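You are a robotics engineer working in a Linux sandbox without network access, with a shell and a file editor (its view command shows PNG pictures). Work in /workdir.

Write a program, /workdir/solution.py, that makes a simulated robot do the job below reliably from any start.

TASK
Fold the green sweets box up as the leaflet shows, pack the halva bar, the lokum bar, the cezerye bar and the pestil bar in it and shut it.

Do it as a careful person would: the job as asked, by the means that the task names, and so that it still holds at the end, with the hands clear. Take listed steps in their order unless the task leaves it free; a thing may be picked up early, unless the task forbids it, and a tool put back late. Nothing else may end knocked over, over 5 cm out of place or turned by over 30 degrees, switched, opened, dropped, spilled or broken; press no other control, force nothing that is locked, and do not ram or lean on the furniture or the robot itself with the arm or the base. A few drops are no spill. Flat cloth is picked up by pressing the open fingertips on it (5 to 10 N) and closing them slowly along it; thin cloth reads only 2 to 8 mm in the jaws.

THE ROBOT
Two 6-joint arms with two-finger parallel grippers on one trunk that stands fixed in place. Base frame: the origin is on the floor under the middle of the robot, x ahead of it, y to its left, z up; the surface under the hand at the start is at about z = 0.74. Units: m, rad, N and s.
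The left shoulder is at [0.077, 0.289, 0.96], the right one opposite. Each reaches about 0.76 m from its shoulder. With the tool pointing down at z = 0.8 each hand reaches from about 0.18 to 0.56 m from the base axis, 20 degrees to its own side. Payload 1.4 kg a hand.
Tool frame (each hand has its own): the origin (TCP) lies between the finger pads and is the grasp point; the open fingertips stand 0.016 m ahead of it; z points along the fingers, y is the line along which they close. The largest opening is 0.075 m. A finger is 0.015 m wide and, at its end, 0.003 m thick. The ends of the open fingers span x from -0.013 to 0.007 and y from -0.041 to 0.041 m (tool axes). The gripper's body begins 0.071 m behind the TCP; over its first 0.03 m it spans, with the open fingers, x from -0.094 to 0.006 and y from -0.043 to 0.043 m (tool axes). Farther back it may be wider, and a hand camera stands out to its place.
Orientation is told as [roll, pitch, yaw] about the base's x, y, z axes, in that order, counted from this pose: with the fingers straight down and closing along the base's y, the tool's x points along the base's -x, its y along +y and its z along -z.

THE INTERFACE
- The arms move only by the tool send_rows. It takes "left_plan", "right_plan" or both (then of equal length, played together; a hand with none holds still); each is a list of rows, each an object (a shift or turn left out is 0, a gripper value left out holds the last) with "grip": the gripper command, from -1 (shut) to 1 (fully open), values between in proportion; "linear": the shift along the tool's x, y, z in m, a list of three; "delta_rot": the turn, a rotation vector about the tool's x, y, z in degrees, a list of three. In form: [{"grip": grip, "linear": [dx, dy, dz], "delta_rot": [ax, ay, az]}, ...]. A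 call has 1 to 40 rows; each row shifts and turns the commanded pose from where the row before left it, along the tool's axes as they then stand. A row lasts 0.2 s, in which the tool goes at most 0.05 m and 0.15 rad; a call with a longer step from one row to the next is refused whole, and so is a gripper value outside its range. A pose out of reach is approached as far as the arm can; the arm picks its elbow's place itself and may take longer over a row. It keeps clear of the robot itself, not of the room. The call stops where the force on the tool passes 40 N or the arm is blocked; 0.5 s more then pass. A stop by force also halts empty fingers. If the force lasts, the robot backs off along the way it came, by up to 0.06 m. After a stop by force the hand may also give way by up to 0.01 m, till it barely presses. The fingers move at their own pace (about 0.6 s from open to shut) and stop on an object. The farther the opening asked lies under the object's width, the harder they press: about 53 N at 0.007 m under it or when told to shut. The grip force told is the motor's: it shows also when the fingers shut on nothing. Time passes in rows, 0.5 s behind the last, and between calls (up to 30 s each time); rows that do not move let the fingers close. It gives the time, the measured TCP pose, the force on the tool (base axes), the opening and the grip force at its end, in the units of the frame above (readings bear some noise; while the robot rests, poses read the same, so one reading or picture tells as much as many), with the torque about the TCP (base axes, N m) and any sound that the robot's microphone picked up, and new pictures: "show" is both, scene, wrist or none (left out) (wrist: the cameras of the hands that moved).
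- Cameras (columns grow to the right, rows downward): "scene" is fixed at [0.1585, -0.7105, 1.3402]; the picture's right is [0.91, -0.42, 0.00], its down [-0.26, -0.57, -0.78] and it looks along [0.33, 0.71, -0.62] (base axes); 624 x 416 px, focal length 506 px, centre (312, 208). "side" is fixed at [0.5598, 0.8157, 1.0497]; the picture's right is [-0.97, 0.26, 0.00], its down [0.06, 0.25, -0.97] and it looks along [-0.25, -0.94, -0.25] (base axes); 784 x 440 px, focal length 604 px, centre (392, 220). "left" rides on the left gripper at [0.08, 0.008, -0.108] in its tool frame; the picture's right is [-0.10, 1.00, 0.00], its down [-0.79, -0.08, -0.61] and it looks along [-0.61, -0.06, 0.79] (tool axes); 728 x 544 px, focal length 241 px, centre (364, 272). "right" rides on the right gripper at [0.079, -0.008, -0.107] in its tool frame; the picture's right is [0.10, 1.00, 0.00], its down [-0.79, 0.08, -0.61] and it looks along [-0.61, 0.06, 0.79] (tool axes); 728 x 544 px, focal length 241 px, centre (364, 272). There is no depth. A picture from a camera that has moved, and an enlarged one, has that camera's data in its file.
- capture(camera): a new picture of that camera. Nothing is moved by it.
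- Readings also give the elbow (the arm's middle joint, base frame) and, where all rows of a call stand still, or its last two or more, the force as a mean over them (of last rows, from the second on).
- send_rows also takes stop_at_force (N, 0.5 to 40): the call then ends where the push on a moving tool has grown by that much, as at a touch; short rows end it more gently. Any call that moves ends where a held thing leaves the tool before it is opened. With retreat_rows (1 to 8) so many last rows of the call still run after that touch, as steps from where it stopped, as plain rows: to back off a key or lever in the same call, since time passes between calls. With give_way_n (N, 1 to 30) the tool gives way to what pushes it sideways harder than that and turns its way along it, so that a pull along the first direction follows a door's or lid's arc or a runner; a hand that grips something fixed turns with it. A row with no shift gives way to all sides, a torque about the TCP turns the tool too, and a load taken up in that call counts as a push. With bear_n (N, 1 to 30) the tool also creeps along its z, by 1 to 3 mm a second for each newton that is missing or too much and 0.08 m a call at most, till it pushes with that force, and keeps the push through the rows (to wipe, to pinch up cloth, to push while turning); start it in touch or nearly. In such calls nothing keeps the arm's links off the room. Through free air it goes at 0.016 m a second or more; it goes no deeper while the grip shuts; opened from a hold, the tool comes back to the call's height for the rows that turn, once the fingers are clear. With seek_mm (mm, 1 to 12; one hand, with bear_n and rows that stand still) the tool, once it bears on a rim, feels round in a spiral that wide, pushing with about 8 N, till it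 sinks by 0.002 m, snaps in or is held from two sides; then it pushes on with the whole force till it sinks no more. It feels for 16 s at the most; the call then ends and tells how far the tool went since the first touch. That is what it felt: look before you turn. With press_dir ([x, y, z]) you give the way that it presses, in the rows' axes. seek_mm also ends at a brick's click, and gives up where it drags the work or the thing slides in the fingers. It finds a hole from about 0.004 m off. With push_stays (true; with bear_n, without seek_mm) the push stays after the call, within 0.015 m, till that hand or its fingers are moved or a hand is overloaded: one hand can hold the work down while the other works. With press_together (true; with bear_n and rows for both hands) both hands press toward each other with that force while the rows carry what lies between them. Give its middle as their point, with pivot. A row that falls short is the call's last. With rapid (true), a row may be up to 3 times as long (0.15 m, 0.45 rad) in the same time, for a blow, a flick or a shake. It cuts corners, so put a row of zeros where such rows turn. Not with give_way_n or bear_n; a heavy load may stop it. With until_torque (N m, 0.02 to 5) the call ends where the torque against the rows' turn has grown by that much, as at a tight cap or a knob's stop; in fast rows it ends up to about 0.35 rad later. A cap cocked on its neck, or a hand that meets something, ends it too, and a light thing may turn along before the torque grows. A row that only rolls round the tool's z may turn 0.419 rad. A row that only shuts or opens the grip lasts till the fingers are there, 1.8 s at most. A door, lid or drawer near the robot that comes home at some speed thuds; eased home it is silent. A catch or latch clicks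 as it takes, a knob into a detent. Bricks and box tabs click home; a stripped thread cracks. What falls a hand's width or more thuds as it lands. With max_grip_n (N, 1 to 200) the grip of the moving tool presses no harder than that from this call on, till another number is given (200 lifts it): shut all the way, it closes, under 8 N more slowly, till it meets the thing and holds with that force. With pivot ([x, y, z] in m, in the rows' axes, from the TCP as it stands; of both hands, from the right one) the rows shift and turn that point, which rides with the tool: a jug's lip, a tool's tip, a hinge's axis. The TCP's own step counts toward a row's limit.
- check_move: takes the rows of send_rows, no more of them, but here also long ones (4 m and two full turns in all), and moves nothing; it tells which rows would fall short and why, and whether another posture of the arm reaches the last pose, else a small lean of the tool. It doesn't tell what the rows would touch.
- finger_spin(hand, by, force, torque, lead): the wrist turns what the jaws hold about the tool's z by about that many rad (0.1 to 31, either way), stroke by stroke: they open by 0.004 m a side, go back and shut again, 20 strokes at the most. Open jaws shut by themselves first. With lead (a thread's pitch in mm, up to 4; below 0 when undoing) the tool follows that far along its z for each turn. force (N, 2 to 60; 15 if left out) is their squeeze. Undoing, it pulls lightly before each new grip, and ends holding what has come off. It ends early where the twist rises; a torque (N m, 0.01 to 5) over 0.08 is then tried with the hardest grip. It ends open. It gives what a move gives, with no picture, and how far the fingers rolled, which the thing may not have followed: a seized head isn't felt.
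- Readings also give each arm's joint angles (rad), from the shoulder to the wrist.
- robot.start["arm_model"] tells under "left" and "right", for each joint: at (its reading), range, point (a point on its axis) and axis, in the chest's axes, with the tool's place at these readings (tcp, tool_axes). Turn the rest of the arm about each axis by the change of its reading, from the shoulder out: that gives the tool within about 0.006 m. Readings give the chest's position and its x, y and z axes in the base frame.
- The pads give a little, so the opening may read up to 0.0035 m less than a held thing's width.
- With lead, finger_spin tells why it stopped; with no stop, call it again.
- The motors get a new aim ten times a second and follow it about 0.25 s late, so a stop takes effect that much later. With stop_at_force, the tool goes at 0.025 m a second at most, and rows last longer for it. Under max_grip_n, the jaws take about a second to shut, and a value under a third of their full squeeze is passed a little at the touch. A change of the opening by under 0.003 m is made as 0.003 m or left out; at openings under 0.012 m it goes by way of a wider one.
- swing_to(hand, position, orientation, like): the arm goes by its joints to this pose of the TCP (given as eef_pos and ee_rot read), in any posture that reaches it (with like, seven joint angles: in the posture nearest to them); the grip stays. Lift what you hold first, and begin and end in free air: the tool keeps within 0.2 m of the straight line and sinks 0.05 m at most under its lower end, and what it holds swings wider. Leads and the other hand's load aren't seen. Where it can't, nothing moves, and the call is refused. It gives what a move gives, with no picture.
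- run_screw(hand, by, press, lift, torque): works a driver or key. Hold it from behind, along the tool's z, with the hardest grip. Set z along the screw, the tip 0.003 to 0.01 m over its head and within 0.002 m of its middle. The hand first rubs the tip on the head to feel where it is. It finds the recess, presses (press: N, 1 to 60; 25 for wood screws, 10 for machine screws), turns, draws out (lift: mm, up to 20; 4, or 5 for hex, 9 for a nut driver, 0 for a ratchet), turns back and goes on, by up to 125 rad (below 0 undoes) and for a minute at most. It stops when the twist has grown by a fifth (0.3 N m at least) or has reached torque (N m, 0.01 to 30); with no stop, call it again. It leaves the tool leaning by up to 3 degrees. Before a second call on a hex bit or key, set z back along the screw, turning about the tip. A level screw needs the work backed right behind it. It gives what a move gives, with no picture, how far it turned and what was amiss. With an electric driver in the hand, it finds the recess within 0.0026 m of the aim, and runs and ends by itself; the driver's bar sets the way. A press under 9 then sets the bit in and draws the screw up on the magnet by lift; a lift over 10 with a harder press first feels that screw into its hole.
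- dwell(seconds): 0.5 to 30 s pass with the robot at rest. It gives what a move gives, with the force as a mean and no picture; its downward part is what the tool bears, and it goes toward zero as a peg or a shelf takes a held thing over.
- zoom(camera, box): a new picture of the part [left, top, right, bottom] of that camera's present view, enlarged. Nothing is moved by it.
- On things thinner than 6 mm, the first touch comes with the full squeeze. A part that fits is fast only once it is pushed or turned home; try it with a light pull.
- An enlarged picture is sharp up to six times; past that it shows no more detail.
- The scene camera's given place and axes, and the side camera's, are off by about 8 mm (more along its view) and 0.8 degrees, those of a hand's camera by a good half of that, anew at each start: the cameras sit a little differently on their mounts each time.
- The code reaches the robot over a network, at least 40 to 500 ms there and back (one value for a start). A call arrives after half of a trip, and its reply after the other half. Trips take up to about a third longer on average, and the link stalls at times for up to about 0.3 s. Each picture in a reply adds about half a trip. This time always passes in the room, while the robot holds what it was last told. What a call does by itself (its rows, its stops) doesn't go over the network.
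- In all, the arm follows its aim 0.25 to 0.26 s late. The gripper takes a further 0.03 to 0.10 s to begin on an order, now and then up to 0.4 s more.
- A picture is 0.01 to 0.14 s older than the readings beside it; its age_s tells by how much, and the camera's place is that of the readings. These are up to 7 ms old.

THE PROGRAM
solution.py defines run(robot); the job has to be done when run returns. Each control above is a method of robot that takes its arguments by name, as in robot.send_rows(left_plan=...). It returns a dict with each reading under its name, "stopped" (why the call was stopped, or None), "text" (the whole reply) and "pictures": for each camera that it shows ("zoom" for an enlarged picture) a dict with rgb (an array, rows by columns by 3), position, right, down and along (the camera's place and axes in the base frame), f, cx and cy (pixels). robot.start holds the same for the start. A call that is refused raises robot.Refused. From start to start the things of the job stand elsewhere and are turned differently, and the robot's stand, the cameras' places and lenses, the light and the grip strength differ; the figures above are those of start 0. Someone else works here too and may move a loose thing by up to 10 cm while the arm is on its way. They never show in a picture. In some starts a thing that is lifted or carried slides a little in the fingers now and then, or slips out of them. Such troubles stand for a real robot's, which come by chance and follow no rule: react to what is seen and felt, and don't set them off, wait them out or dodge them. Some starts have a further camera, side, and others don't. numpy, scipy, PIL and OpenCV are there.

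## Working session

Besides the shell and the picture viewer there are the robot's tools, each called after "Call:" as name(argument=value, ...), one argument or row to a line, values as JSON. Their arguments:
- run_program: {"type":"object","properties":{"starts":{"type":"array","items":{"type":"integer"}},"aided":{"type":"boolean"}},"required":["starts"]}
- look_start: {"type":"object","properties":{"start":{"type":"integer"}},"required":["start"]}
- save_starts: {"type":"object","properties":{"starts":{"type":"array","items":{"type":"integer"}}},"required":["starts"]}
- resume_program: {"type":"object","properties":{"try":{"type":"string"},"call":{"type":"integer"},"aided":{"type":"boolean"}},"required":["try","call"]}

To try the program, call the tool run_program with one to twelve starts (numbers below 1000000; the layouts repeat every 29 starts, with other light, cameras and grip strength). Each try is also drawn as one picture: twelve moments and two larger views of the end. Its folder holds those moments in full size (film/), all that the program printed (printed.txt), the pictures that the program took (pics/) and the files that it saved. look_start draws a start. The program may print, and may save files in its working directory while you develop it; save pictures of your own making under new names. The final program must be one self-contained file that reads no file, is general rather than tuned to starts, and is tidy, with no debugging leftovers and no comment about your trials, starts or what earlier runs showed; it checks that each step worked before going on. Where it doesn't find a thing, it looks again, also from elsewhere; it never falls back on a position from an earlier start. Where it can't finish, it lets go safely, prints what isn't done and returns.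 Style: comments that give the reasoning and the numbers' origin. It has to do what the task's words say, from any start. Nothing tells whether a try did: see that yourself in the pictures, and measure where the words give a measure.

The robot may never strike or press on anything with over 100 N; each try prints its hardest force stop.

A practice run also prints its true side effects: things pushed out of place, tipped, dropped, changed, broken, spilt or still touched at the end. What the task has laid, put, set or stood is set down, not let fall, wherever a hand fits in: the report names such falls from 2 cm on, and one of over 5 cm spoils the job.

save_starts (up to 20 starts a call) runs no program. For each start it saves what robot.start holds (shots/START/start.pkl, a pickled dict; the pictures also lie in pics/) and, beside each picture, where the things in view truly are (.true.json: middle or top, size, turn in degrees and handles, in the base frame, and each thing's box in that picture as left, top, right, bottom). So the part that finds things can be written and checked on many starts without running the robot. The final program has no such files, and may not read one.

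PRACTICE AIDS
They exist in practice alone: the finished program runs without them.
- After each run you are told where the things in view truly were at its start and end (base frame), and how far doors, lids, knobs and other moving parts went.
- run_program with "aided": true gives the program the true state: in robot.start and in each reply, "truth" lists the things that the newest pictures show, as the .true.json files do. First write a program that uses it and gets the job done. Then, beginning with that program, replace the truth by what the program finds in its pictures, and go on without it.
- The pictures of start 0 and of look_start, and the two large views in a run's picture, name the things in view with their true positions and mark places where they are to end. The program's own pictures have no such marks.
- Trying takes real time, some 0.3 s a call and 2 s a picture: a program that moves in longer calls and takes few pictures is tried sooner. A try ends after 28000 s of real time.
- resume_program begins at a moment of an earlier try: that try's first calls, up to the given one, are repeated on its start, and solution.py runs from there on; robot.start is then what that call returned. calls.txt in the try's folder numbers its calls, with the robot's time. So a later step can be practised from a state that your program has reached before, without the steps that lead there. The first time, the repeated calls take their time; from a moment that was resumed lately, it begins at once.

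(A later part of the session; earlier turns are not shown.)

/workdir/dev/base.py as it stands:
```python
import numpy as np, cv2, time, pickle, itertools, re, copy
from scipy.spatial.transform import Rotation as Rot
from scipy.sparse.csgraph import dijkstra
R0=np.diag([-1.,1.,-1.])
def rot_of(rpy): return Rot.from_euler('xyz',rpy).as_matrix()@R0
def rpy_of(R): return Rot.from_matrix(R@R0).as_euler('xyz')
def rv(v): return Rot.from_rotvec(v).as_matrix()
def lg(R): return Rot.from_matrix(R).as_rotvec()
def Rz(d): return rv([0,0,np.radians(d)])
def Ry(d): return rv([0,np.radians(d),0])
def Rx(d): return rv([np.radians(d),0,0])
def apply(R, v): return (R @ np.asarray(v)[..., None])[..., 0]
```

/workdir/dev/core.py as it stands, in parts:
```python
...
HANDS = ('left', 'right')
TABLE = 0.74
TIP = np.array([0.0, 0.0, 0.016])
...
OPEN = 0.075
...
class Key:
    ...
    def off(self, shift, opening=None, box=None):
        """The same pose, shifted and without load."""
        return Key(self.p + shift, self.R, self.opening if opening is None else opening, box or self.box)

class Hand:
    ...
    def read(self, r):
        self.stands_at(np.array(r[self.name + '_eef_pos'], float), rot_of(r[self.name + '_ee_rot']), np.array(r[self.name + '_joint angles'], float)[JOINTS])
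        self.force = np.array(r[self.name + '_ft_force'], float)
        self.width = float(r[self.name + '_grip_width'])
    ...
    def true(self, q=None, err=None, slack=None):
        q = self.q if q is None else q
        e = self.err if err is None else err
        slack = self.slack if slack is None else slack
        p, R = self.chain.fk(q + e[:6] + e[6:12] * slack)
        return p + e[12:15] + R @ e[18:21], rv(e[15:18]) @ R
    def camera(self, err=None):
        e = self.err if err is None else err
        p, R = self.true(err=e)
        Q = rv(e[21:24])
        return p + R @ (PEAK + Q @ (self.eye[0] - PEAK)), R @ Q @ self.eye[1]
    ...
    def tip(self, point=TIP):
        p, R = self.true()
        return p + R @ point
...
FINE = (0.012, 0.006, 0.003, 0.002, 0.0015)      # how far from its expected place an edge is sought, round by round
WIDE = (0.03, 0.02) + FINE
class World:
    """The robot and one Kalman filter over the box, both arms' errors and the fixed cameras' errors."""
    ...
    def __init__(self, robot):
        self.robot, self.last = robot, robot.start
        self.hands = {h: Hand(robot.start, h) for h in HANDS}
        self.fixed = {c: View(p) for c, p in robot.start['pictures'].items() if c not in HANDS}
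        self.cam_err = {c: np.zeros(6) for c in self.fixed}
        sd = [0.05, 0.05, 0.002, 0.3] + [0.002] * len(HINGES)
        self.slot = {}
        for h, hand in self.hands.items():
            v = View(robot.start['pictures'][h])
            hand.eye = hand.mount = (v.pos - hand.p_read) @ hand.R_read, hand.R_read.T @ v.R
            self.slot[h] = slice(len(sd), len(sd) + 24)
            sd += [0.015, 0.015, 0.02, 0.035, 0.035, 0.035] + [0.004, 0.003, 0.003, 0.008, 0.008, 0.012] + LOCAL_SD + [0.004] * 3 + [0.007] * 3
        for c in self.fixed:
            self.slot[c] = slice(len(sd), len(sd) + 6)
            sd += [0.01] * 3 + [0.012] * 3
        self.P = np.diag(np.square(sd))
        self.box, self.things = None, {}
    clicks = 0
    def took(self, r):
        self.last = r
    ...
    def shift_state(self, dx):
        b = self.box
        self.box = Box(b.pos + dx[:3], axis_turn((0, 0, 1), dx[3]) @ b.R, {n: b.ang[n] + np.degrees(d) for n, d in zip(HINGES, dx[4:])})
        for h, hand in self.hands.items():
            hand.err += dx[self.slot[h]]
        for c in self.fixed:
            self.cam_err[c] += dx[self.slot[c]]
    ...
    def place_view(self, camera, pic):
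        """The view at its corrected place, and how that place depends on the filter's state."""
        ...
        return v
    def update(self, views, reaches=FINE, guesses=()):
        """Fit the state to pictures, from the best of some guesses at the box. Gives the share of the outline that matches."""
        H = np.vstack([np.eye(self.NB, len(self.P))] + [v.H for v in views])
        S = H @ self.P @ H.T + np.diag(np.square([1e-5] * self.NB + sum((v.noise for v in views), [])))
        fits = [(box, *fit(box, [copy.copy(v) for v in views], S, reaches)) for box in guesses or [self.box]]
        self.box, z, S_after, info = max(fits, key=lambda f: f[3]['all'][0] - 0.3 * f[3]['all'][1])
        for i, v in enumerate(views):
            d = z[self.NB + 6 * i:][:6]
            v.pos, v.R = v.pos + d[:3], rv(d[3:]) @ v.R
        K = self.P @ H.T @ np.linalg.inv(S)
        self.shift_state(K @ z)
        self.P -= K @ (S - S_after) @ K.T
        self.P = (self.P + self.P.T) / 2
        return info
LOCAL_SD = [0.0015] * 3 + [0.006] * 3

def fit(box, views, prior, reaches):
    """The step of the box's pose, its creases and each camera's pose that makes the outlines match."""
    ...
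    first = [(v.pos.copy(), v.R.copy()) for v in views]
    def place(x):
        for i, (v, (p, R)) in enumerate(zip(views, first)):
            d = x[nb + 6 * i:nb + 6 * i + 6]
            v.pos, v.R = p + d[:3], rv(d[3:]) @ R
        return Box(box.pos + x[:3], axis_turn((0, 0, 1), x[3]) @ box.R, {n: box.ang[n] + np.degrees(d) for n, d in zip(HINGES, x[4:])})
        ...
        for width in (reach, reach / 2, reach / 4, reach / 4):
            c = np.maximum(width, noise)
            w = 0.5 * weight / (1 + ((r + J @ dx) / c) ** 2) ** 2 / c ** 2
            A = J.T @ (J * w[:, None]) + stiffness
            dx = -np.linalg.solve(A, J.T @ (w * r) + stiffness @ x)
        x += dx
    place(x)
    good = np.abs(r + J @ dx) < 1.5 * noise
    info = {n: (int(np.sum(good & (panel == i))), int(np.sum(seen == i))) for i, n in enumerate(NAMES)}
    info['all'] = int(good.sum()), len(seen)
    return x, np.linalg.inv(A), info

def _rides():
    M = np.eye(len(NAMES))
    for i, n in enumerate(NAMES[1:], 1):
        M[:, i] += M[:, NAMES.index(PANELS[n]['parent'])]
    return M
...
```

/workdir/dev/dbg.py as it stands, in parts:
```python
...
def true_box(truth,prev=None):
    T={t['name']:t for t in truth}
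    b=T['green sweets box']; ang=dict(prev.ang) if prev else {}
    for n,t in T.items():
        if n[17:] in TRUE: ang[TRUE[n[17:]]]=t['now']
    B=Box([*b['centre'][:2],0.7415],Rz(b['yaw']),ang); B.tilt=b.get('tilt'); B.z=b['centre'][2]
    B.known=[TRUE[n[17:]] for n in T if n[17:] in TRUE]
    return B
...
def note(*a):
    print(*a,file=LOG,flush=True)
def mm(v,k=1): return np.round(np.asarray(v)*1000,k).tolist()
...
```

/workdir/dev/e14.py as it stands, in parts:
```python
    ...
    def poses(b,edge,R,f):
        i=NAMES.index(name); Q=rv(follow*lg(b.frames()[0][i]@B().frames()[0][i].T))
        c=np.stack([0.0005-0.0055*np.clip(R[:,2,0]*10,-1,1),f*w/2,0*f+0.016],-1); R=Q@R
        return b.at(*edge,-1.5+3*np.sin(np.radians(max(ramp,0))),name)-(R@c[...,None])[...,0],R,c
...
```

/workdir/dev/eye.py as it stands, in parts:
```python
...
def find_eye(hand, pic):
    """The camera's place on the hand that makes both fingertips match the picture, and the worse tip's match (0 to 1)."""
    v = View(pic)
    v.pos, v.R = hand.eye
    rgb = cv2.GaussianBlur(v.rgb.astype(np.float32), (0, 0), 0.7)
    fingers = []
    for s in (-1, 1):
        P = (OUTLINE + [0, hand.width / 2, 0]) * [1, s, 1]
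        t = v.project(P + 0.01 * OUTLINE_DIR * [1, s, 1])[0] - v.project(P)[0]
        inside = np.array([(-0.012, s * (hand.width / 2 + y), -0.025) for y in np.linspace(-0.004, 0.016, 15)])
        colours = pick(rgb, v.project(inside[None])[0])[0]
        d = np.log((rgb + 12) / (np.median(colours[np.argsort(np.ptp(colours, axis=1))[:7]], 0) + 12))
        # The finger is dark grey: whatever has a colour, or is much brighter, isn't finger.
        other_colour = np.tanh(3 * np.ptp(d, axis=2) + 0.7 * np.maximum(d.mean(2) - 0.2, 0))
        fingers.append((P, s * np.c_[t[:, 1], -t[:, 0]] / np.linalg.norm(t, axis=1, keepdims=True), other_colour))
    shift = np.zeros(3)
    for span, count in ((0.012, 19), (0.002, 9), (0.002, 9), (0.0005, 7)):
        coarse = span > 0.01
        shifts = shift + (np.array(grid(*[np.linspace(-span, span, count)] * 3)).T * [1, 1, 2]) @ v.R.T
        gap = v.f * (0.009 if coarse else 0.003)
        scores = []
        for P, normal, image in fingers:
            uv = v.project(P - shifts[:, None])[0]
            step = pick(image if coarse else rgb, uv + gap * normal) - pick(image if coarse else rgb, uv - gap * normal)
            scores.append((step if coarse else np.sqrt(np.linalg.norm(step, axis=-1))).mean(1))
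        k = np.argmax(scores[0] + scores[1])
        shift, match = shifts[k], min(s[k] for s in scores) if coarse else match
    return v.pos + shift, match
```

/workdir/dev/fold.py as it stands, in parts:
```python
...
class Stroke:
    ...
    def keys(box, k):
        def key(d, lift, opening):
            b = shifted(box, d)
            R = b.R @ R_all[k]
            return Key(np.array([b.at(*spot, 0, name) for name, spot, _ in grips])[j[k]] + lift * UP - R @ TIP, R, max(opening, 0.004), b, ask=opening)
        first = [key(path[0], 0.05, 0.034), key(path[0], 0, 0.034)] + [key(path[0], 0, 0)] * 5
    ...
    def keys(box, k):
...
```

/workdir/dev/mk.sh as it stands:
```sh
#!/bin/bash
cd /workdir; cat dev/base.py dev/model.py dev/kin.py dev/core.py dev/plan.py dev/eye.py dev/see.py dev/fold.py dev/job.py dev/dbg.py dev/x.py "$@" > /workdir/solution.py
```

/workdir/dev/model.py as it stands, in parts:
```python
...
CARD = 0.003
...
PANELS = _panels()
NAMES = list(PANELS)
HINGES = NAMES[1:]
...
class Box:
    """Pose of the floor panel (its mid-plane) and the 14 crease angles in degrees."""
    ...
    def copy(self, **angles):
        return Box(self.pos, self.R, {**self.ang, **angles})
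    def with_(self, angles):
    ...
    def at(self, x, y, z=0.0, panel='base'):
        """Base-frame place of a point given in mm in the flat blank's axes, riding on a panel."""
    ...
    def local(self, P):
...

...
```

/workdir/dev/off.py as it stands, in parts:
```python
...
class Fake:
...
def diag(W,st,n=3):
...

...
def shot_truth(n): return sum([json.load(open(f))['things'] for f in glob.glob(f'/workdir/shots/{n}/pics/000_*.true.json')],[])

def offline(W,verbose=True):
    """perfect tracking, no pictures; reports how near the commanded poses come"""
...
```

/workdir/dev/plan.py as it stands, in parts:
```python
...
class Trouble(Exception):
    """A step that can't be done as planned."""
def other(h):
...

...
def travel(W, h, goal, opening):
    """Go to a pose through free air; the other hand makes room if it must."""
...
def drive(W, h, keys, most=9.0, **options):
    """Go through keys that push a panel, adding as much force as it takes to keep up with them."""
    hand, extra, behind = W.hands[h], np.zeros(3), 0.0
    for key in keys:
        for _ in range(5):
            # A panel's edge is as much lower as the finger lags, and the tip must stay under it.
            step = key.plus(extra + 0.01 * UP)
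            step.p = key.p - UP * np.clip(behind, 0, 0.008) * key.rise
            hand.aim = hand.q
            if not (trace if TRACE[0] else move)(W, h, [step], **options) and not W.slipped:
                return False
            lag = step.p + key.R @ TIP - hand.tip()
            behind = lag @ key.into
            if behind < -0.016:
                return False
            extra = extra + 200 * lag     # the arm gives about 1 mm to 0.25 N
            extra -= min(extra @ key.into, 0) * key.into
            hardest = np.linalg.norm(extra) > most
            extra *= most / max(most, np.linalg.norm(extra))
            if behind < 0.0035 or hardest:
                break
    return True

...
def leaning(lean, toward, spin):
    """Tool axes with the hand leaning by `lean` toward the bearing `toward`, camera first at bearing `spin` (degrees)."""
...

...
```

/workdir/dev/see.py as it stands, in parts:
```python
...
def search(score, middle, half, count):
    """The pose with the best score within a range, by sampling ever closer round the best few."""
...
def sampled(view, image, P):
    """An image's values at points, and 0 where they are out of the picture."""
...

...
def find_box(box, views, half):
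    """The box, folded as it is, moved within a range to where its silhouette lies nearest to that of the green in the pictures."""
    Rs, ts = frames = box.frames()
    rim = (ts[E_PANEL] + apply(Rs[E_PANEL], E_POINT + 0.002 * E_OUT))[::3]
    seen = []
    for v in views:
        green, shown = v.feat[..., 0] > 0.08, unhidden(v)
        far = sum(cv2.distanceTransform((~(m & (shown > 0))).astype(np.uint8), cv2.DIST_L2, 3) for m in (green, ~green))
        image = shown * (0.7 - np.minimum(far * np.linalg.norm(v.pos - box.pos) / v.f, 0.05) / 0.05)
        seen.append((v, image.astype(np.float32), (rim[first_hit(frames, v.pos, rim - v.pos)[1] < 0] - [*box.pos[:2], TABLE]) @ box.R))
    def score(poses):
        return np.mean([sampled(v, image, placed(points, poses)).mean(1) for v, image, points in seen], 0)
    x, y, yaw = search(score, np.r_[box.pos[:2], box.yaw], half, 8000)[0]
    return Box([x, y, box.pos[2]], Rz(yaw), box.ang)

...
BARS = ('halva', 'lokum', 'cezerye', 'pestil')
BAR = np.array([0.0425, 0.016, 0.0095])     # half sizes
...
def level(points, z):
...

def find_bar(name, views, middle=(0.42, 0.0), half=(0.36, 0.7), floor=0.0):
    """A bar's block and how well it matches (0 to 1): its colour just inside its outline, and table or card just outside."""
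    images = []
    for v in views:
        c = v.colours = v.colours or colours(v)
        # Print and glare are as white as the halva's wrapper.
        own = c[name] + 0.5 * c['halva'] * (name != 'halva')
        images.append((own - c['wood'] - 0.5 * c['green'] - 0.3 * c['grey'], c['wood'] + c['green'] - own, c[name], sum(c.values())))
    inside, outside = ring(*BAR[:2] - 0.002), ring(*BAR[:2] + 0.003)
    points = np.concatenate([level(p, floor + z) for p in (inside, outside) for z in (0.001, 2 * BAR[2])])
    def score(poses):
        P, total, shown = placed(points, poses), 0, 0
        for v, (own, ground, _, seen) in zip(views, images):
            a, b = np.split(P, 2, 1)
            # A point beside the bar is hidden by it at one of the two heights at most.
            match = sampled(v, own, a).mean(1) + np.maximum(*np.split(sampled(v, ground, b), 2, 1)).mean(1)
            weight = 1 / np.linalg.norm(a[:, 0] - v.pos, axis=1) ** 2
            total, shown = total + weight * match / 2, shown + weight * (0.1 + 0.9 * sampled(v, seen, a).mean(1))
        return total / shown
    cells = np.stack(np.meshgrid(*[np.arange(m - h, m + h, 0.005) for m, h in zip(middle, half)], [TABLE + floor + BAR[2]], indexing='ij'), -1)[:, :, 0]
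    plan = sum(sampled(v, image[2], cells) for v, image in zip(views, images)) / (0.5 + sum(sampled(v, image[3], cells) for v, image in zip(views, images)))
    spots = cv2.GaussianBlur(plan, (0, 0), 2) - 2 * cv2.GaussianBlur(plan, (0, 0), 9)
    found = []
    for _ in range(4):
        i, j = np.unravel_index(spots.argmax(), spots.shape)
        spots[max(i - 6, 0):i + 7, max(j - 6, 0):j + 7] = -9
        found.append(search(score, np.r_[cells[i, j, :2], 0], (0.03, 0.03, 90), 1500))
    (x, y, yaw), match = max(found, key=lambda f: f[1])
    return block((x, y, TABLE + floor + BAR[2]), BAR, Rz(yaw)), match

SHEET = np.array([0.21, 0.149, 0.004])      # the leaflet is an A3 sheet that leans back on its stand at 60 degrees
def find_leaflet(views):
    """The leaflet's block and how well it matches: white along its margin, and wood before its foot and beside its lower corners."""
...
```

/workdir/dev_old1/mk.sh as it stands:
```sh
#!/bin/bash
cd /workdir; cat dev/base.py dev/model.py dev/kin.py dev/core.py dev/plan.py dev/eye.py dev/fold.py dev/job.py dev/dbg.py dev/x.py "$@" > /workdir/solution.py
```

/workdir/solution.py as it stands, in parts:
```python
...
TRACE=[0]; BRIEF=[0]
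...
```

```bash
cd /workdir && cp -r dev dev_old_$(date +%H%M) && python3 - <<'EOF'
s=open('dev/core.py').read()
i=s.index("    def update(self, views"); j=s.index("LOCAL_SD = [")
s=s[:i]+'''    def trial(self, views, guesses, reaches=FINE, moved=0.0):
        """The state fitted to pictures from the best of some guesses at the box, which may have `moved` that far unseen."""
        P = self.P + np.diag(np.square(np.r_[moved, moved, 0, 5 * moved, np.zeros(len(self.P) - 4)]))
        H = np.vstack([np.eye(self.NB, len(P))] + [v.H for v in views])
        S = H @ P @ H.T + np.diag(np.square([1e-5] * self.NB + sum((v.noise for v in views), [])))
        fits = [(box, *fit(box, [copy.copy(v) for v in views], S, reaches)) for box in guesses]
        box, z, S_after, good, seen = max(fits, key=lambda f: f[3].sum() - 0.3 * f[4].sum())
        K = P @ H.T @ np.linalg.inv(S)
        return SimpleNamespace(box=box, z=z, step=K @ z, P=P - K @ (S - S_after) @ K.T, good=good, seen=seen,
                               score=good.sum() - 0.3 * seen.sum(), share=good.sum() / max(seen.sum(), 60))
    def accept(self, trial, views):
        self.box, self.P = trial.box, (trial.P + trial.P.T) / 2
        self.shift_state(trial.step)
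        for v, d in zip(views, trial.z[self.NB:].reshape(-1, 6)):
            v.pos, v.R = v.pos + d[:3], rv(d[3:]) @ v.R
'''+s[j:]
i=s.index("    info = {n: (int(np.sum(good"); j=s.index("def _rides")
s=s[:i]+'''    return x, np.linalg.inv(A), np.bincount(panel[good], minlength=len(NAMES)), np.bincount(seen, minlength=len(NAMES))

'''+s[j:]
s=s.replace("    place(x)\n    good =","    good =")
s=s.replace("        self.box, self.things = None, {}\n    clicks = 0\n","        self.cameras = [*HANDS, *self.fixed]\n        self.box, self.things, self.clicks = None, {}, 0\n")
open('dev/core.py','w').write(s)
s=open('dev/base.py').read()
s=s.replace("from scipy.spatial","from types import SimpleNamespace\nfrom scipy.spatial")
open('dev/base.py','w').write(s)

s=open('dev/see.py').read()
s=s.replace("""            match = sampled(v, own, a).mean(1) + np.maximum(*np.split(sampled(v, ground, b), 2, 1)).mean(1)
            weight = 1 / np.linalg.norm(a[:, 0] - v.pos, axis=1) ** 2
            total, shown = total + weight * match / 2, shown + weight * (0.1 + 0.9 * sampled(v, seen, a).mean(1))
""","""            match = sampled(v, own, a).mean(1) + np.maximum(*np.split(sampled(v, ground, b), 2, 1)).mean(1)
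            part = sampled(v, seen, P).mean(1)
            weight = part / np.linalg.norm(np.mean(middle_of(v, poses), 0))
            total, shown = total + weight * match / 2, shown + weight * part
""".replace("np.linalg.norm(np.mean(middle_of(v, poses), 0))","np.linalg.norm(a[:, 0] - v.pos, axis=1) ** 2"))
s=s.replace("return total / shown","return total / (shown + 1.5)")
s=s.replace("middle=(0.42, 0.0), half=(0.36, 0.7), floor=0.0):","middle=(0.42, 0.0), half=(0.36, 0.66), taken=()):")
s=s.replace("level(p, floor + z)","level(p, z)").replace("TABLE + floor + BAR[2]","TABLE + BAR[2]")
s=s.replace("""        return total / (shown + 1.5)
""","""        return total / (shown + 1.5) - sum(np.linalg.norm(poses[:, :2] - other[:2], axis=1) < 0.025 for other in taken)
""")
s=s.replace("""    found = []
    for _ in range(4):""","""    found = []
    for _ in range(5):""")
s=s.replace("""    x, y, yaw = search(score, np.r_[box.pos[:2], box.yaw], half, 8000)[0]""","""    x, y, yaw = search(score, np.r_[box.pos[:2], box.yaw], half, 8000)[0]""")
s+='''
def snap(W, cameras):
    return [W.place_view(c, W.robot.capture(camera=c)['pictures'][c]) for c in cameras]

def look(W, cameras, tries=({},)):
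    """Update the state from new pictures; `tries` lists crease angles that the box may have. Gives the views."""
    views, guesses = snap(W, cameras), [W.box.with_(t) for t in tries]
    while True:
        best = W.trial(views, guesses)
        if best.share < 0.7:
            # The box may have been moved; a fit at another place has to be clearly better.
            places = [find_box(g, views, (0.13, 0.13, 45)) for g in (best.box, guesses[-1])[:len(guesses)]]
            places.append(max((W.trial(views, [p], WIDE, 0.02) for p in places), key=lambda t: t.score).box)
            moved = W.trial(views, [Box(places[-1].pos, places[-1].R, g.ang) for g in guesses] + [best.box], WIDE, 0.02)
            best = moved if moved.score > best.score + 0.08 * best.seen.sum() + 10 else best
            note('  SEARCH', 'moved' if best is moved else 'same', round(best.share, 2), round(moved.share, 2))
        if len(views) == len(W.cameras) or best.share > 0.45 and np.linalg.norm(best.box.pos + best.step[:3] - W.box.pos) < 0.015:
            break
        views += snap(W, [c for c in W.cameras if c not in cameras])
    if best.share < 0.3:
        raise Trouble('the box is not where it was')
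    W.accept(best, views)
    looked(W, views, best)
    return views

def find_bars(W, views, names):
    """The halva comes last, since glare on another bar looks like it."""
    for name in sorted(names, key=lambda n: n == 'halva'):
        W.things.pop(name, None)
        bar, match = find_bar(name, views, taken=[W.things[n][0] for n in BARS if n in W.things and n != 'halva'])
        note('  bar', name, mm(bar[0][:2], 0), round(float(match), 2))
        if match > 0.42:
            W.things[name] = bar

def overview(W, lean, x=0.3, y=0.3):
    """Pictures from high over each side of the table, with the fingers pointing forward by `lean` so that they hide less of it."""
    for h, s in sorted(zip(HANDS, (1, -1)), key=lambda o: o[1] * W.hands[o[0]].tip()[1]):
        travel(W, h, (np.array([x + 0.002 * lean, s * y, 0.97]), leaning(lean, 180, 180)), OPEN)

def calibrate(W, matches):
    """Find each camera's place on its hand from the fingertips in its picture; this takes a plain ground behind them."""
    for h, hand in W.hands.items():
        if matches[h] < 0.5:
            eye, match = find_eye(hand, W.robot.zoom(camera=h, box=[250, 200, 480, 372])['pictures']['zoom'])
            note('  eye', h, mm(eye - hand.mount[0]), round(float(match), 2))
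            if match > matches[h]:
                hand.eye, matches[h] = (eye, hand.eye[1]), match

def survey(W):
    """Find the flat blank, the leaflet and the bars."""
    matches, W.box = dict.fromkeys(HANDS, 0.3), Box((0.38, 0, TABLE + CARD / 2), np.eye(3))
    calibrate(W, matches)
    for x, y in ((0.3, 0.3), (0.27, 0.2), (0.3, 0.42)):
        overview(W, 0, x, y)
        calibrate(W, matches)
        views = snap(W, W.cameras)
        guesses = [find_box(Box((0.38, 0, TABLE + CARD / 2), Rz(yaw)), views, (0.25, 0.35, 50)) for yaw in (0, 90, 180, 270)]
        best = W.trial(views, guesses, (0.06, 0.045, 0.03) + WIDE, 0.05)
        note('  blank', round(best.share, 2))
        if best.share < 0.55:
            continue
        W.accept(best, views)
        looked(W, views, best)
        overview(W, 28, x, y)
        views += look(W, HANDS)
        leaflet, match = find_leaflet(views)
        note('  leaflet', mm(leaflet[0][:2], 0), round(float(match), 2))
        find_bars(W, views, BARS)
        if match > 0.3 and len(W.things) >= len(BARS):
            W.things['leaflet'] = leaflet
            # The table reaches at least as far as what lies on it.
            points = [W.box.at(*1000 * p, 0, n) for n in NAMES for p in PANELS[n]['outline']] + [W.things[n][0] for n in BARS]
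            points += [leaflet[0] + s * SHEET[0] * leaflet[1][:, 0] for s in (-1, 1)]
            W.table = cv2.convexHull(np.float32(points)[:, :2].copy())
            return
    raise Trouble('the blank, the leaflet or a bar was not found')
'''
open('dev/see.py','w').write(s)
s=open('dev/eye.py').read()
s=s.replace("v.pos, v.R = hand.eye","v.pos, v.R = hand.mount")
open('dev/eye.py','w').write(s)
EOF
cat > dev/x.py <<'EOF'
class Counted:
    """dev: counts calls, keeps the truth of the last pictures"""
    def __init__(s,r,n=0): s.r,s.n,s.start,s.Refused,s.replies=r,n,r.start,r.Refused,[]
    def __getattr__(s,k):
        def f(**kw):
            s.n+=1; r=getattr(s.r,k)(**kw)
            if k=='capture': s.replies=s.replies[-5:]+[(s.n,kw['camera'],r)]
            return r
        return f
def freeze(W):
    d={k:v for k,v in W.__dict__.items() if k not in('robot','hands','fixed','box','last','play')}
    d['box']=(W.box.pos,W.box.R,W.box.ang); d['fixed']={c:(v.pos,v.R,v.f,v.c,v.size) for c,v in W.fixed.items()}
    d['hands']={h:{**H.__dict__,'chain':H.chain.__dict__} for h,H in W.hands.items()}
    return copy.deepcopy(d)
def thaw(d,robot=None):
    d=copy.deepcopy(d)
    def mk(cls,dd):
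        o=cls.__new__(cls); o.__dict__.update(dd); return o
    W=mk(World,d); W.robot=robot; W.last=getattr(robot,'start',None); W.box=Box(*d['box'])
    W.fixed={c:mk(View,dict(pos=v[0],R=v[1],f=v[2],c=v[3],size=v[4],_feat=None)) for c,v in d['fixed'].items()}
    W.hands={h:mk(Hand,{**H,'chain':mk(Chain,H['chain'])}) for h,H in d['hands'].items()}
    W.cameras=[*HANDS,*W.fixed]; W.__dict__.setdefault('clicks',0)
    return W
def save(W,tag):
    pickle.dump((freeze(W),W.robot.n),open(f'state_{W.robot.n:04d}.pkl','wb')); note('SAVE',tag,'call',W.robot.n,'t',round(W.last['t']),'real',round(time.time()-T0))
T0=time.time()
def load(robot,path):
    d,n=pickle.load(open(path,'rb')); return thaw(d,Counted(robot,n))
def known_truth(replies):
    T=None; kn=set()
    for r in replies:
        if 'truth' in r:
            try: T=true_box(r['truth'],T); kn|=set(T.known)
            except KeyError: pass
    if T is not None: T.known=kn
    return T
_look=look
def look(W,cameras,tries=({},)):
    pickle.dump((freeze(W),list(cameras),list(tries)),open(f'look_{W.robot.n+1:04d}.pkl','wb'))
    return _look(W,cameras,tries)
def looked(W,views,best):
    rs=W.robot.replies[-len(views):]; T=known_truth([r[2] for r in rs]); b=W.box
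    head='look',rs[0][0],''.join(v.camera[0] for v in views),f'{best.good.sum()}/{best.seen.sum()}'
    if T is None: note(*head,mm(b.pos,0),round(b.yaw),' '.join(f'{k} {v:.0f}' for k,v in b.ang.items() if abs(v)>1.5 and len(views)>1))
    else:
        note(*head,'off',mm(b.pos-T.pos,0),round((b.yaw-T.yaw+180)%360-180),' '.join(f'{k} {b.ang[k]:.0f}/{T.ang[k]:.0f}' for k in HINGES if k in T.known and abs(b.ang[k]-T.ang[k])>3))
        pickle.dump((T.pos,T.R,{k:T.ang[k] for k in T.known}),open(f'true_{rs[0][0]:04d}.pkl','wb'))
NS=[0]; TRACE=[0]; BRIEF=[0]
def trace(W,h,keys,every=1,**options):
    H=W.hands[h]
    for n in range(0,len(keys),every):
        ok=_move(W,h,keys[n:n+every],**options); G=W.last[h+'_grip_force']
        r=W.robot.zoom(camera=h,box=[164,120,564,420]); cv2.imwrite(f's_{NS[0]:03d}.png',r['pictures']['zoom']['rgb'][:,:,::-1]); NS[0]+=1
        T=known_truth([r]); p,R=H.true(); pa,Ra=H.true(H.aim)
        tips=[np.round(W.box.local(p+R@(TIP+[0,s*H.width/2,0])),1).tolist() for s in(-1,1)]
        if NS[0]%TRACE[0]==0: note(' s',NS[0]-1,h[0],*np.round(tips).tolist()[:1+(H.width>0.002)],f'w{H.width*1000:.0f}','lag',np.round((pa+Ra@TIP-p-R@TIP)@W.box.R*1000).tolist(),'P',np.round(H.push[:3]@W.box.R).tolist(),
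             '' if T is None else ' '.join(f'{k} {T.ang[k]:.0f}' for k in HINGES if k in T.known and abs(T.ang[k]-W.box.ang[k])>2)+f' {mm((T.pos-W.box.pos)[:2]@W.box.R[:2,:2],0)} {T.tilt}')
        if not ok and not W.slipped: break
    return ok
_move=move
def move(W,h,keys,**options):
    return trace(W,h,keys,**options) if TRACE[0] else _move(W,h,keys,**options)
def run(robot):
    try: run2(robot)
    except Exception:
        import traceback; note(''.join(l for l in traceback.format_exc().splitlines(True) if '^^' not in l)[-700:])
EOF
sed -i 's/(trace if TRACE\[0\] else move)(W, h, \[step\], \*\*options)/move(W, h, [step], **options)/' dev/plan.py
cat > dev/e54.py <<'EOF'
def run2(robot):
    W=World(Counted(robot)); note('T',time.time()); survey(W); save(W,'survey'); note('T',time.time())
    tr={t['name']:t for r in W.robot.replies for t in r[2].get('truth',[])}
    for k in BARS:
        if k+' bar' in tr: note(k,mm(W.things[k][0][:2]-tr[k+' bar']['centre'][:2],0))
EOF
cat > /tmp/t.py <<'EOF'
exec(open('/workdir/dev/off.py').read())
for n in range(29):
    W=World(Fake(n)); T=true_box(shot_truth(n)); W.box=Box(T.pos,T.R); offline(W,False)
    try:
        for x,y in ((0.3, 0.3), (0.27, 0.2), (0.3, 0.42)):
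            overview(W,0,x,y); overview(W,28,x,y)
    except Trouble as e: print(n,x,y,e)
    print(n,W.stat['calls'],W.stat['rows'],mm(W.stat['arm'],0),mm(W.stat['trunk'],0),end=' | ')
EOF
python3 /tmp/t.py
```

```text
0 12 111 199.0 129.0 | 1 12 112 241.0 130.0 | 2 12 113 248.0 129.0 | 3 12 116 167.0 129.0 | 4 12 115 151.0 130.0 | 5 12 118 111.0 124.0 | 6 12 112 159.0 129.0 | 7 12 113 141.0 125.0 | 8 12 110 189.0 124.0 | 9 12 117 146.0 127.0 | 10 12 118 159.0 129.0 | 11 12 120 43.0 130.0 | 12 12 115 138.0 122.0 | 13 12 122 173.0 130.0 | 14 12 111 182.0 128.0 | 15 12 112 160.0 128.0 | 16 12 109 236.0 130.0 | 17 12 109 245.0 127.0 | 18 12 113 174.0 128.0 | 19 12 119 247.0 115.0 | 20 12 117 165.0 130.0 | 21 12 117 138.0 127.0 | 22 12 114 193.0 123.0 | 23 12 113 224.0 126.0 | 24 12 118 107.0 124.0 | 25 12 115 144.0 123.0 | 26 12 117 247.0 127.0 | 27 12 118 146.0 129.0 | 28 12 114 123.0 128.0 | 
```

```bash
cd /workdir && dev/mk.sh dev/e54.py
```

```text
(no output)
```

Call:
run_program(
  starts=[3,23,33,54],
  aided=true,
)

```text
start 3: the program ran to its end; ended at 17 s after 12 calls; force stops 0; side effects: none; picture: runs/083_start3/film.png
truly, at the start (base frame, m): green sweets box middle [0.29, 0.01, 0.741], turned 22.0 degrees; halva bar middle [0.226, 0.35, 0.749], turned 7.0 degrees; green sweets box inside top [0.289, 0.011, 0.743], turned 22.0 degrees; lokum bar middle [0.401, 0.345, 0.749], turned 165.0 degrees; cezerye bar middle [0.194, -0.262, 0.749], turned 146.0 degrees; pestil bar middle [0.43, -0.252, 0.749], turned -24.0 degrees; green sweets box wall top middle [0.334, -0.097, 0.741], turned to -0.0 degrees (shut 90.0, open 0.0); green sweets box front wall middle [0.324, -0.073, 0.741], turned to -0.0 degrees (shut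 90.0, open 0.0); green sweets box inner wall middle [0.343, -0.12, 0.741], turned to -0.0 degrees (shut 90.0, open 0.0); green sweets box left front ear middle [0.215, -0.12, 0.741], turned to -0.0 degrees (shut 90.0, open 0.0); green sweets box right front ear middle [0.435, -0.03, 0.741], turned to -0.0 degrees (shut 90.0, open 0.0); green sweets box left side middle [0.18, -0.035, 0.741], turned to 0.0 degrees (shut 90.0, open 0.0); green sweets box right side middle [0.4, 0.055, 0.741], turned to 0.0 degrees (shut 90.0, open 0.0); green sweets box right lid wing middle [0.324, 0.214, 0.741], turned to 0.0 degrees (shut 90.0, open 0.0); green sweets box lid middle [0.224, 0.17, 0.741], turned to -0.0 degrees (shut 90.0, open 0.0); green sweets box back wall middle [0.256, 0.093, 0.741], turned to -0.0 degrees (shut 90.0, open 0.0)
truly, at the end (base frame, m): green sweets box middle [0.29, 0.01, 0.741], turned 22.0 degrees; halva bar middle [0.226, 0.35, 0.749], turned 7.0 degrees; green sweets box inside top [0.289, 0.011, 0.743], turned 22.0 degrees; lokum bar middle [0.401, 0.345, 0.749], turned 165.0 degrees; cezerye bar middle [0.194, -0.262, 0.749], turned 146.0 degrees; pestil bar middle [0.43, -0.252, 0.749], turned -24.0 degrees; green sweets box right lid wing middle [0.324, 0.214, 0.741], turned to 0.0 degrees (shut 90.0, open 0.0); green sweets box lid flap middle [0.194, 0.244, 0.741], turned to 0.0 degrees (shut 90.0, open 0.0); green sweets box right back ear middle [0.366, 0.137, 0.741], turned to 0.0 degrees (shut 90.0, open 0.0); green sweets box lid middle [0.224, 0.17, 0.741], turned to -0.0 degrees (shut 90.0, open 0.0); green sweets box inner wall middle [0.343, -0.12, 0.741], turned to -0.0 degrees (shut 90.0, open 0.0); green sweets box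 wall top middle [0.334, -0.097, 0.741], turned to -0.0 degrees (shut 90.0, open 0.0); green sweets box left front ear middle [0.215, -0.12, 0.741], turned to -0.0 degrees (shut 90.0, open 0.0); green sweets box back wall middle [0.256, 0.093, 0.741], turned to -0.0 degrees (shut 90.0, open 0.0); green sweets box front wall middle [0.324, -0.073, 0.741], turned to -0.0 degrees (shut 90.0, open 0.0); green sweets box right side middle [0.4, 0.055, 0.741], turned to 0.0 degrees (shut 90.0, open 0.0)
truly, parts that move: green sweets box wall top turns from 90 (shut) to 0 (open) degrees: -0 at the start, -0 to -0 on the way, -0 at the end; green sweets box front wall turns from 90 (shut) to 0 (open) degrees: -0 at the start, -0 to -0 on the way, -0 at the end; green sweets box inner wall turns from 90 (shut) to 0 (open) degrees: -0 at the start, -0 to -0 on the way, -0 at the end; green sweets box left front ear turns from 90 (shut) to 0 (open) degrees: -0 at the start, -0 to -0 on the way, -0 at the end; green sweets box right front ear turns from 90 (shut) to 0 (open) degrees: -0 at the start, -0 to -0 on the way, -0 at the end; green sweets box left side turns from 90 (shut) to 0 (open) degrees: 0 at the start, 0 to 0 on the way, 0 at the end; green sweets box right side turns from 90 (shut) to 0 (open) degrees: 0 at the start, 0 to 0 on the way, 0 at the end; green sweets box right lid wing turns from 90 (shut) to 0 (open) degrees: 0 at the start, 0 to 0 on the way, 0 at the end

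start 23: the program ran to its end; ended at 19 s after 13 calls; force stops 0; side effects: none; picture: runs/083_start23/film.png
truly, at the start (base frame, m): green sweets box middle [0.358, 0.125, 0.741], turned -167.0 degrees; halva bar middle [0.373, 0.373, 0.749], turned 5.0 degrees; green sweets box inside top [0.359, 0.123, 0.743], turned -167.0 degrees; lokum bar middle [0.224, 0.419, 0.749], turned 78.0 degrees; cezerye bar middle [0.353, -0.224, 0.749], turned 30.0 degrees; pestil bar middle [0.193, -0.212, 0.749], turned 116.0 degrees; green sweets box right lid wing middle [0.293, -0.072, 0.741], turned to 0.0 degrees (shut 90.0, open 0.0); green sweets box right back ear middle [0.263, 0.011, 0.741], turned to 0.0 degrees (shut 90.0, open 0.0); green sweets box inner wall middle [0.325, 0.261, 0.741], turned to 0.0 degrees (shut 90.0, open 0.0); green sweets box wall top middle [0.331, 0.237, 0.741], turned to -0.0 degrees (shut 90.0, open 0.0); green sweets box front wall middle [0.337, 0.211, 0.741], turned to -0.0 degrees (shut 90.0, open 0.0); green sweets box left front ear middle [0.452, 0.242, 0.741], turned to -0.0 degrees (shut 90.0, open 0.0); green sweets box lid middle [0.398, -0.044, 0.741], turned to -0.0 degrees (shut 90.0, open 0.0); green sweets box back wall middle [0.379, 0.038, 0.741], turned to -0.0 degrees (shut 90.0, open 0.0); green sweets box right side middle [0.242, 0.097, 0.741], turned to 0.0 degrees (shut 90.0, open 0.0); green sweets box lid flap middle [0.417, -0.121, 0.741], turned to 0.0 degrees (shut 90.0, open 0.0)
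truly, at the end (base frame, m): green sweets box middle [0.358, 0.125, 0.741], turned -167.0 degrees; halva bar middle [0.373, 0.373, 0.749], turned 5.0 degrees; green sweets box inside top [0.359, 0.123, 0.743], turned -167.0 degrees; lokum bar middle [0.224, 0.419, 0.749], turned 78.0 degrees; cezerye bar middle [0.353, -0.224, 0.749], turned 30.0 degrees; pestil bar middle [0.193, -0.212, 0.749], turned 116.0 degrees; green sweets box inner wall middle [0.325, 0.261, 0.741], turned to 0.0 degrees (shut 90.0, open 0.0); green sweets box wall top middle [0.331, 0.237, 0.741], turned to -0.0 degrees (shut 90.0, open 0.0); green sweets box front wall middle [0.337, 0.211, 0.741], turned to -0.0 degrees (shut 90.0, open 0.0); green sweets box left front ear middle [0.452, 0.242, 0.741], turned to -0.0 degrees (shut 90.0, open 0.0); green sweets box lid flap middle [0.417, -0.121, 0.741], turned to 0.0 degrees (shut 90.0, open 0.0); green sweets box right front ear middle [0.221, 0.186, 0.741], turned to -0.0 degrees (shut 90.0, open 0.0); green sweets box left side middle [0.474, 0.152, 0.741], turned to 0.0 degrees (shut 90.0, open 0.0); green sweets box right lid wing middle [0.293, -0.072, 0.741], turned to 0.0 degrees (shut 90.0, open 0.0); green sweets box right side middle [0.242, 0.097, 0.741], turned to 0.0 degrees (shut 90.0, open 0.0); green sweets box lid middle [0.398, -0.044, 0.741], turned to -0.0 degrees (shut 90.0, open 0.0)
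truly, parts that move: green sweets box right lid wing turns from 90 (shut) to 0 (open) degrees: 0 at the start, 0 to 0 on the way, 0 at the end; green sweets box right back ear turns from 90 (shut) to 0 (open) degrees: 0 at the start, 0 to 0 on the way, 0 at the end; green sweets box inner wall turns from 90 (shut) to 0 (open) degrees: 0 at the start, 0 to 0 on the way, 0 at the end; green sweets box wall top turns from 90 (shut) to 0 (open) degrees: -0 at the start, -0 to -0 on the way, -0 at the end; green sweets box front wall turns from 90 (shut) to 0 (open) degrees: -0 at the start, -0 to -0 on the way, -0 at the end; green sweets box left front ear turns from 90 (shut) to 0 (open) degrees: -0 at the start, -0 to -0 on the way, -0 at the end; green sweets box lid turns from 90 (shut) to 0 (open) degrees: -0 at the start, -0 to -0 on the way, -0 at the end; green sweets box back wall turns from 90 (shut) to 0 (open) degrees: -0 at the start, -0 to -0 on the way, -0 at the end

start 33: the program ran to its end; ended at 14 s after 12 calls; force stops 0; side effects: none; picture: runs/083_start33/film.png
truly, at the start (base frame, m): green sweets box middle [0.32, 0.022, 0.741], turned 20.0 degrees; halva bar middle [0.332, 0.346, 0.749], turned -179.0 degrees; green sweets box inside top [0.319, 0.024, 0.743], turned 20.0 degrees; lokum bar middle [0.516, 0.29, 0.749], turned 154.0 degrees; cezerye bar middle [0.223, -0.355, 0.749], turned -102.0 degrees; pestil bar middle [0.42, -0.276, 0.749], turned 19.0 degrees; green sweets box inner wall middle [0.368, -0.109, 0.741], turned to 0.0 degrees (shut 90.0, open 0.0); green sweets box wall top middle [0.36, -0.086, 0.741], turned to -0.0 degrees (shut 90.0, open 0.0); green sweets box front wall middle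 [0.351, -0.061, 0.741], turned to -0.0 degrees (shut 90.0, open 0.0); green sweets box left front ear middle [0.24, -0.105, 0.741], turned to -0.0 degrees (shut 90.0, open 0.0); green sweets box left side middle [0.208, -0.019, 0.741], turned to 0.0 degrees (shut 90.0, open 0.0); green sweets box right front ear middle [0.463, -0.022, 0.741], turned to -0.0 degrees (shut 90.0, open 0.0); green sweets box back wall middle [0.289, 0.106, 0.741], turned to -0.0 degrees (shut 90.0, open 0.0); green sweets box lid middle [0.259, 0.185, 0.741], turned to -0.0 degrees (shut 90.0, open 0.0); green sweets box right back ear middle [0.4, 0.147, 0.741], turned to 0.0 degrees (shut 90.0, open 0.0); green sweets box right lid wing middle [0.36, 0.225, 0.741], turned to 0.0 degrees (shut 90.0, open 0.0)
truly, at the end (base frame, m): green sweets box middle [0.32, 0.022, 0.741], turned 20.0 degrees; halva bar middle [0.332, 0.346, 0.749], turned -179.0 degrees; green sweets box inside top [0.319, 0.024, 0.743], turned 20.0 degrees; lokum bar middle [0.516, 0.29, 0.749], turned 154.0 degrees; cezerye bar middle [0.223, -0.355, 0.749], turned -102.0 degrees; pestil bar middle [0.42, -0.276, 0.749], turned 19.0 degrees; green sweets box right lid wing middle [0.36, 0.225, 0.741], turned to 0.0 degrees (shut 90.0, open 0.0); green sweets box lid flap middle [0.232, 0.259, 0.741], turned to 0.0 degrees (shut 90.0, open 0.0); green sweets box lid middle [0.259, 0.185, 0.741], turned to -0.0 degrees (shut 90.0, open 0.0); green sweets box right back ear middle [0.4, 0.147, 0.741], turned to 0.0 degrees (shut 90.0, open 0.0); green sweets box inner wall middle [0.368, -0.109, 0.741], turned to 0.0 degrees (shut 90.0, open 0.0); green sweets box back wall middle [0.289, 0.106, 0.741], turned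 to -0.0 degrees (shut 90.0, open 0.0); green sweets box wall top middle [0.36, -0.086, 0.741], turned to -0.0 degrees (shut 90.0, open 0.0); green sweets box left front ear middle [0.24, -0.105, 0.741], turned to -0.0 degrees (shut 90.0, open 0.0); green sweets box front wall middle [0.351, -0.061, 0.741], turned to -0.0 degrees (shut 90.0, open 0.0); green sweets box left lid wing middle [0.156, 0.15, 0.741], turned to 0.0 degrees (shut 90.0, open 0.0)
truly, parts that move: green sweets box inner wall turns from 90 (shut) to 0 (open) degrees: 0 at the start, 0 to 0 on the way, 0 at the end; green sweets box wall top turns from 90 (shut) to 0 (open) degrees: -0 at the start, -0 to -0 on the way, -0 at the end; green sweets box front wall turns from 90 (shut) to 0 (open) degrees: -0 at the start, -0 to -0 on the way, -0 at the end; green sweets box left front ear turns from 90 (shut) to 0 (open) degrees: -0 at the start, -0 to -0 on the way, -0 at the end; green sweets box left side turns from 90 (shut) to 0 (open) degrees: 0 at the start, 0 to 0 on the way, 0 at the end; green sweets box right front ear turns from 90 (shut) to 0 (open) degrees: -0 at the start, -0 to -0 on the way, -0 at the end; green sweets box back wall turns from 90 (shut) to 0 (open) degrees: -0 at the start, -0 to -0 on the way, -0 at the end; green sweets box lid turns from 90 (shut) to 0 (open) degrees: -0 at the start, -0 to -0 on the way, -0 at the end

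start 54: the program ran to its end; ended at 16 s after 12 calls; force stops 0; side effects: none; picture: runs/083_start54/film.png
truly, at the start (base frame, m): green sweets box middle [0.417, -0.028, 0.741], turned 2.0 degrees; halva bar middle [0.299, 0.36, 0.749], turned 133.0 degrees; green sweets box inside top [0.417, -0.026, 0.743], turned 2.0 degrees; lokum bar middle [0.394, 0.46, 0.749], turned -14.0 degrees; cezerye bar middle [0.318, -0.236, 0.749], turned -159.0 degrees; pestil bar middle [0.51, -0.257, 0.749], turned 19.0 degrees; green sweets box left lid wing middle [0.301, 0.144, 0.741], turned to 0.0 degrees (shut 90.0, open 0.0); green sweets box left front ear middle [0.301, -0.124, 0.741], turned to -0.0 degrees (shut 90.0, open 0.0); green sweets box left side middle [0.298, -0.033, 0.741], turned to 0.0 degrees (shut 90.0, open 0.0); green sweets box left back ear middle [0.294, 0.056, 0.741], turned to 0.0 degrees (shut 90.0, open 0.0); green sweets box lid middle [0.41, 0.145, 0.741], turned to -0.0 degrees (shut 90.0, open 0.0); green sweets box lid flap middle [0.407, 0.225, 0.741], turned to 0.0 degrees (shut 90.0, open 0.0); green sweets box back wall middle [0.413, 0.061, 0.741], turned to -0.0 degrees (shut 90.0, open 0.0); green sweets box front wall middle [0.42, -0.117, 0.741], turned to -0.0 degrees (shut 90.0, open 0.0); green sweets box wall top middle [0.421, -0.143, 0.741], turned to -0.0 degrees (shut 90.0, open 0.0); green sweets box inner wall middle [0.422, -0.169, 0.741], turned to 0.0 degrees (shut 90.0, open 0.0)
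truly, at the end (base frame, m): green sweets box middle [0.417, -0.028, 0.741], turned 2.0 degrees; halva bar middle [0.299, 0.36, 0.749], turned 133.0 degrees; green sweets box inside top [0.417, -0.026, 0.743], turned 2.0 degrees; lokum bar middle [0.394, 0.46, 0.749], turned -14.0 degrees; cezerye bar middle [0.318, -0.236, 0.749], turned -159.0 degrees; pestil bar middle [0.51, -0.257, 0.749], turned 19.0 degrees; green sweets box lid flap middle [0.407, 0.225, 0.741], turned to 0.0 degrees (shut 90.0, open 0.0); green sweets box inner wall middle [0.422, -0.169, 0.741], turned to 0.0 degrees (shut 90.0, open 0.0); green sweets box lid middle [0.41, 0.145, 0.741], turned to -0.0 degrees (shut 90.0, open 0.0); green sweets box left lid wing middle [0.301, 0.144, 0.741], turned to 0.0 degrees (shut 90.0, open 0.0); green sweets box wall top middle [0.421, -0.143, 0.741], turned to -0.0 degrees (shut 90.0, open 0.0); green sweets box left front ear middle [0.301, -0.124, 0.741], turned to -0.0 degrees (shut 90.0, open 0.0); green sweets box front wall middle [0.42, -0.117, 0.741], turned to -0.0 degrees (shut 90.0, open 0.0); green sweets box right lid wing middle [0.519, 0.152, 0.741], turned to 0.0 degrees (shut 90.0, open 0.0); green sweets box back wall middle [0.413, 0.061, 0.741], turned to -0.0 degrees (shut 90.0, open 0.0); green sweets box left back ear middle [0.294, 0.056, 0.741], turned to 0.0 degrees (shut 90.0, open 0.0)
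truly, parts that move: green sweets box left lid wing turns from 90 (shut) to 0 (open) degrees: 0 at the start, 0 to 0 on the way, 0 at the end; green sweets box left front ear turns from 90 (shut) to 0 (open) degrees: -0 at the start, -0 to -0 on the way, -0 at the end; green sweets box left side turns from 90 (shut) to 0 (open) degrees: 0 at the start, 0 to 0 on the way, 0 at the end; green sweets box left back ear turns from 90 (shut) to 0 (open) degrees: 0 at the start, 0 to 0 on the way, 0 at the end; green sweets box lid turns from 90 (shut) to 0 (open) degrees: -0 at the start, -0 to -0 on the way, -0 at the end; green sweets box lid flap turns from 90 (shut) to 0 (open) degrees: 0 at the start, 0 to 0 on the way, 0 at the end; green sweets box back wall turns from 90 (shut) to 0 (open) degrees: -0 at the start, -0 to -0 on the way, -0 at the end; green sweets box front wall turns from 90 (shut) to 0 (open) degrees: -0 at the start, -0 to -0 on the way, -0 at the end
```

```bash
cd /workdir; for r in $(ls runs | tail -4); do echo == $r; cat runs/$r/log.txt; done
```

```text
== 083_start23
T 1798842965.585395
  eye left [-9.8, 4.9, -0.0] 0.46
  eye right [-3.6, 0.9, 1.4] 0.68
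  eye left [-9.8, 4.9, -0.0] 0.53
  blank 0.82
look 6 lrss 1096/1341 off [-2.0, -2.0, -1.0] 0 
look 12 lr 299/321 off [-5.0, -3.0, -1.0] 0 
  leaflet [637.0, -65.0] 0.59
  bar lokum [224.0, 417.0] 0.82
  bar cezerye [347.0, -229.0] 0.66
  bar pestil [186.0, -214.0] 0.61
  bar halva [370.0, 370.0] 0.74
SAVE survey call 13 t 18 real 36
T 1798843001.785336
halva [-3.0, -3.0]
lokum [-0.0, -2.0]
cezerye [-6.0, -5.0]
pestil [-7.0, -2.0]
== 083_start3
T 1798842965.808411
  eye left [-5.8, 0.4, 3.1] 0.69
  eye right [2.3, 1.6, -3.4] 0.73
  blank 0.82
look 5 lrss 1053/1282 off [7.0, -0.0, 0.0] 0 
look 11 lr 248/258 off [6.0, 0.0, 0.0] 0 
  leaflet [641.0, -5.0] 0.68
  bar lokum [408.0, 346.0] 0.86
  bar cezerye [201.0, -262.0] 0.54
  bar pestil [439.0, -250.0] 0.68
  bar halva [232.0, 351.0] 0.78
SAVE survey call 12 t 16 real 34
T 1798842999.355329
halva [6.0, 1.0]
lokum [7.0, 1.0]
cezerye [7.0, -0.0]
pestil [9.0, 2.0]
== 083_start33
T 1798842965.2215097
  eye left [-11.4, -1.8, 8.4] 0.66
  eye right [-0.1, 4.2, 0.4] 0.65
  blank 0.87
look 5 lrss 993/1143 off [9.0, -1.0, -0.0] 0 
look 11 lr 275/292 off [9.0, -2.0, 0.0] 0 
  leaflet [631.0, -9.0] 0.59
  bar lokum [528.0, 288.0] 0.81
  bar cezerye [230.0, -357.0] 0.51
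  bar pestil [430.0, -277.0] 0.71
  bar halva [344.0, 345.0] 0.8
SAVE survey call 12 t 14 real 32
T 1798842997.1756108
halva [12.0, -1.0]
lokum [12.0, -2.0]
cezerye [7.0, -2.0]
pestil [10.0, -1.0]
== 083_start54
T 1798842965.2222452
  eye left [-4.4, -1.8, 2.8] 0.71
  eye right [0.5, -5.2, 5.4] 0.55
  blank 0.88
look 5 lrss 989/1120 off [-1.0, 4.0, -1.0] 1 
look 11 lr 413/452 off [-5.0, 4.0, -0.0] 1 
  leaflet [724.0, -3.0] 0.58
  bar lokum [387.0, 465.0] 0.72
  bar cezerye [319.0, -233.0] 0.68
  bar pestil [511.0, -252.0] 0.65
  bar halva [296.0, 366.0] 0.7
SAVE survey call 12 t 16 real 35
T 1798842999.814354
halva [-3.0, 6.0]
lokum [-7.0, 5.0]
cezerye [1.0, 3.0]
pestil [1.0, 5.0]
```

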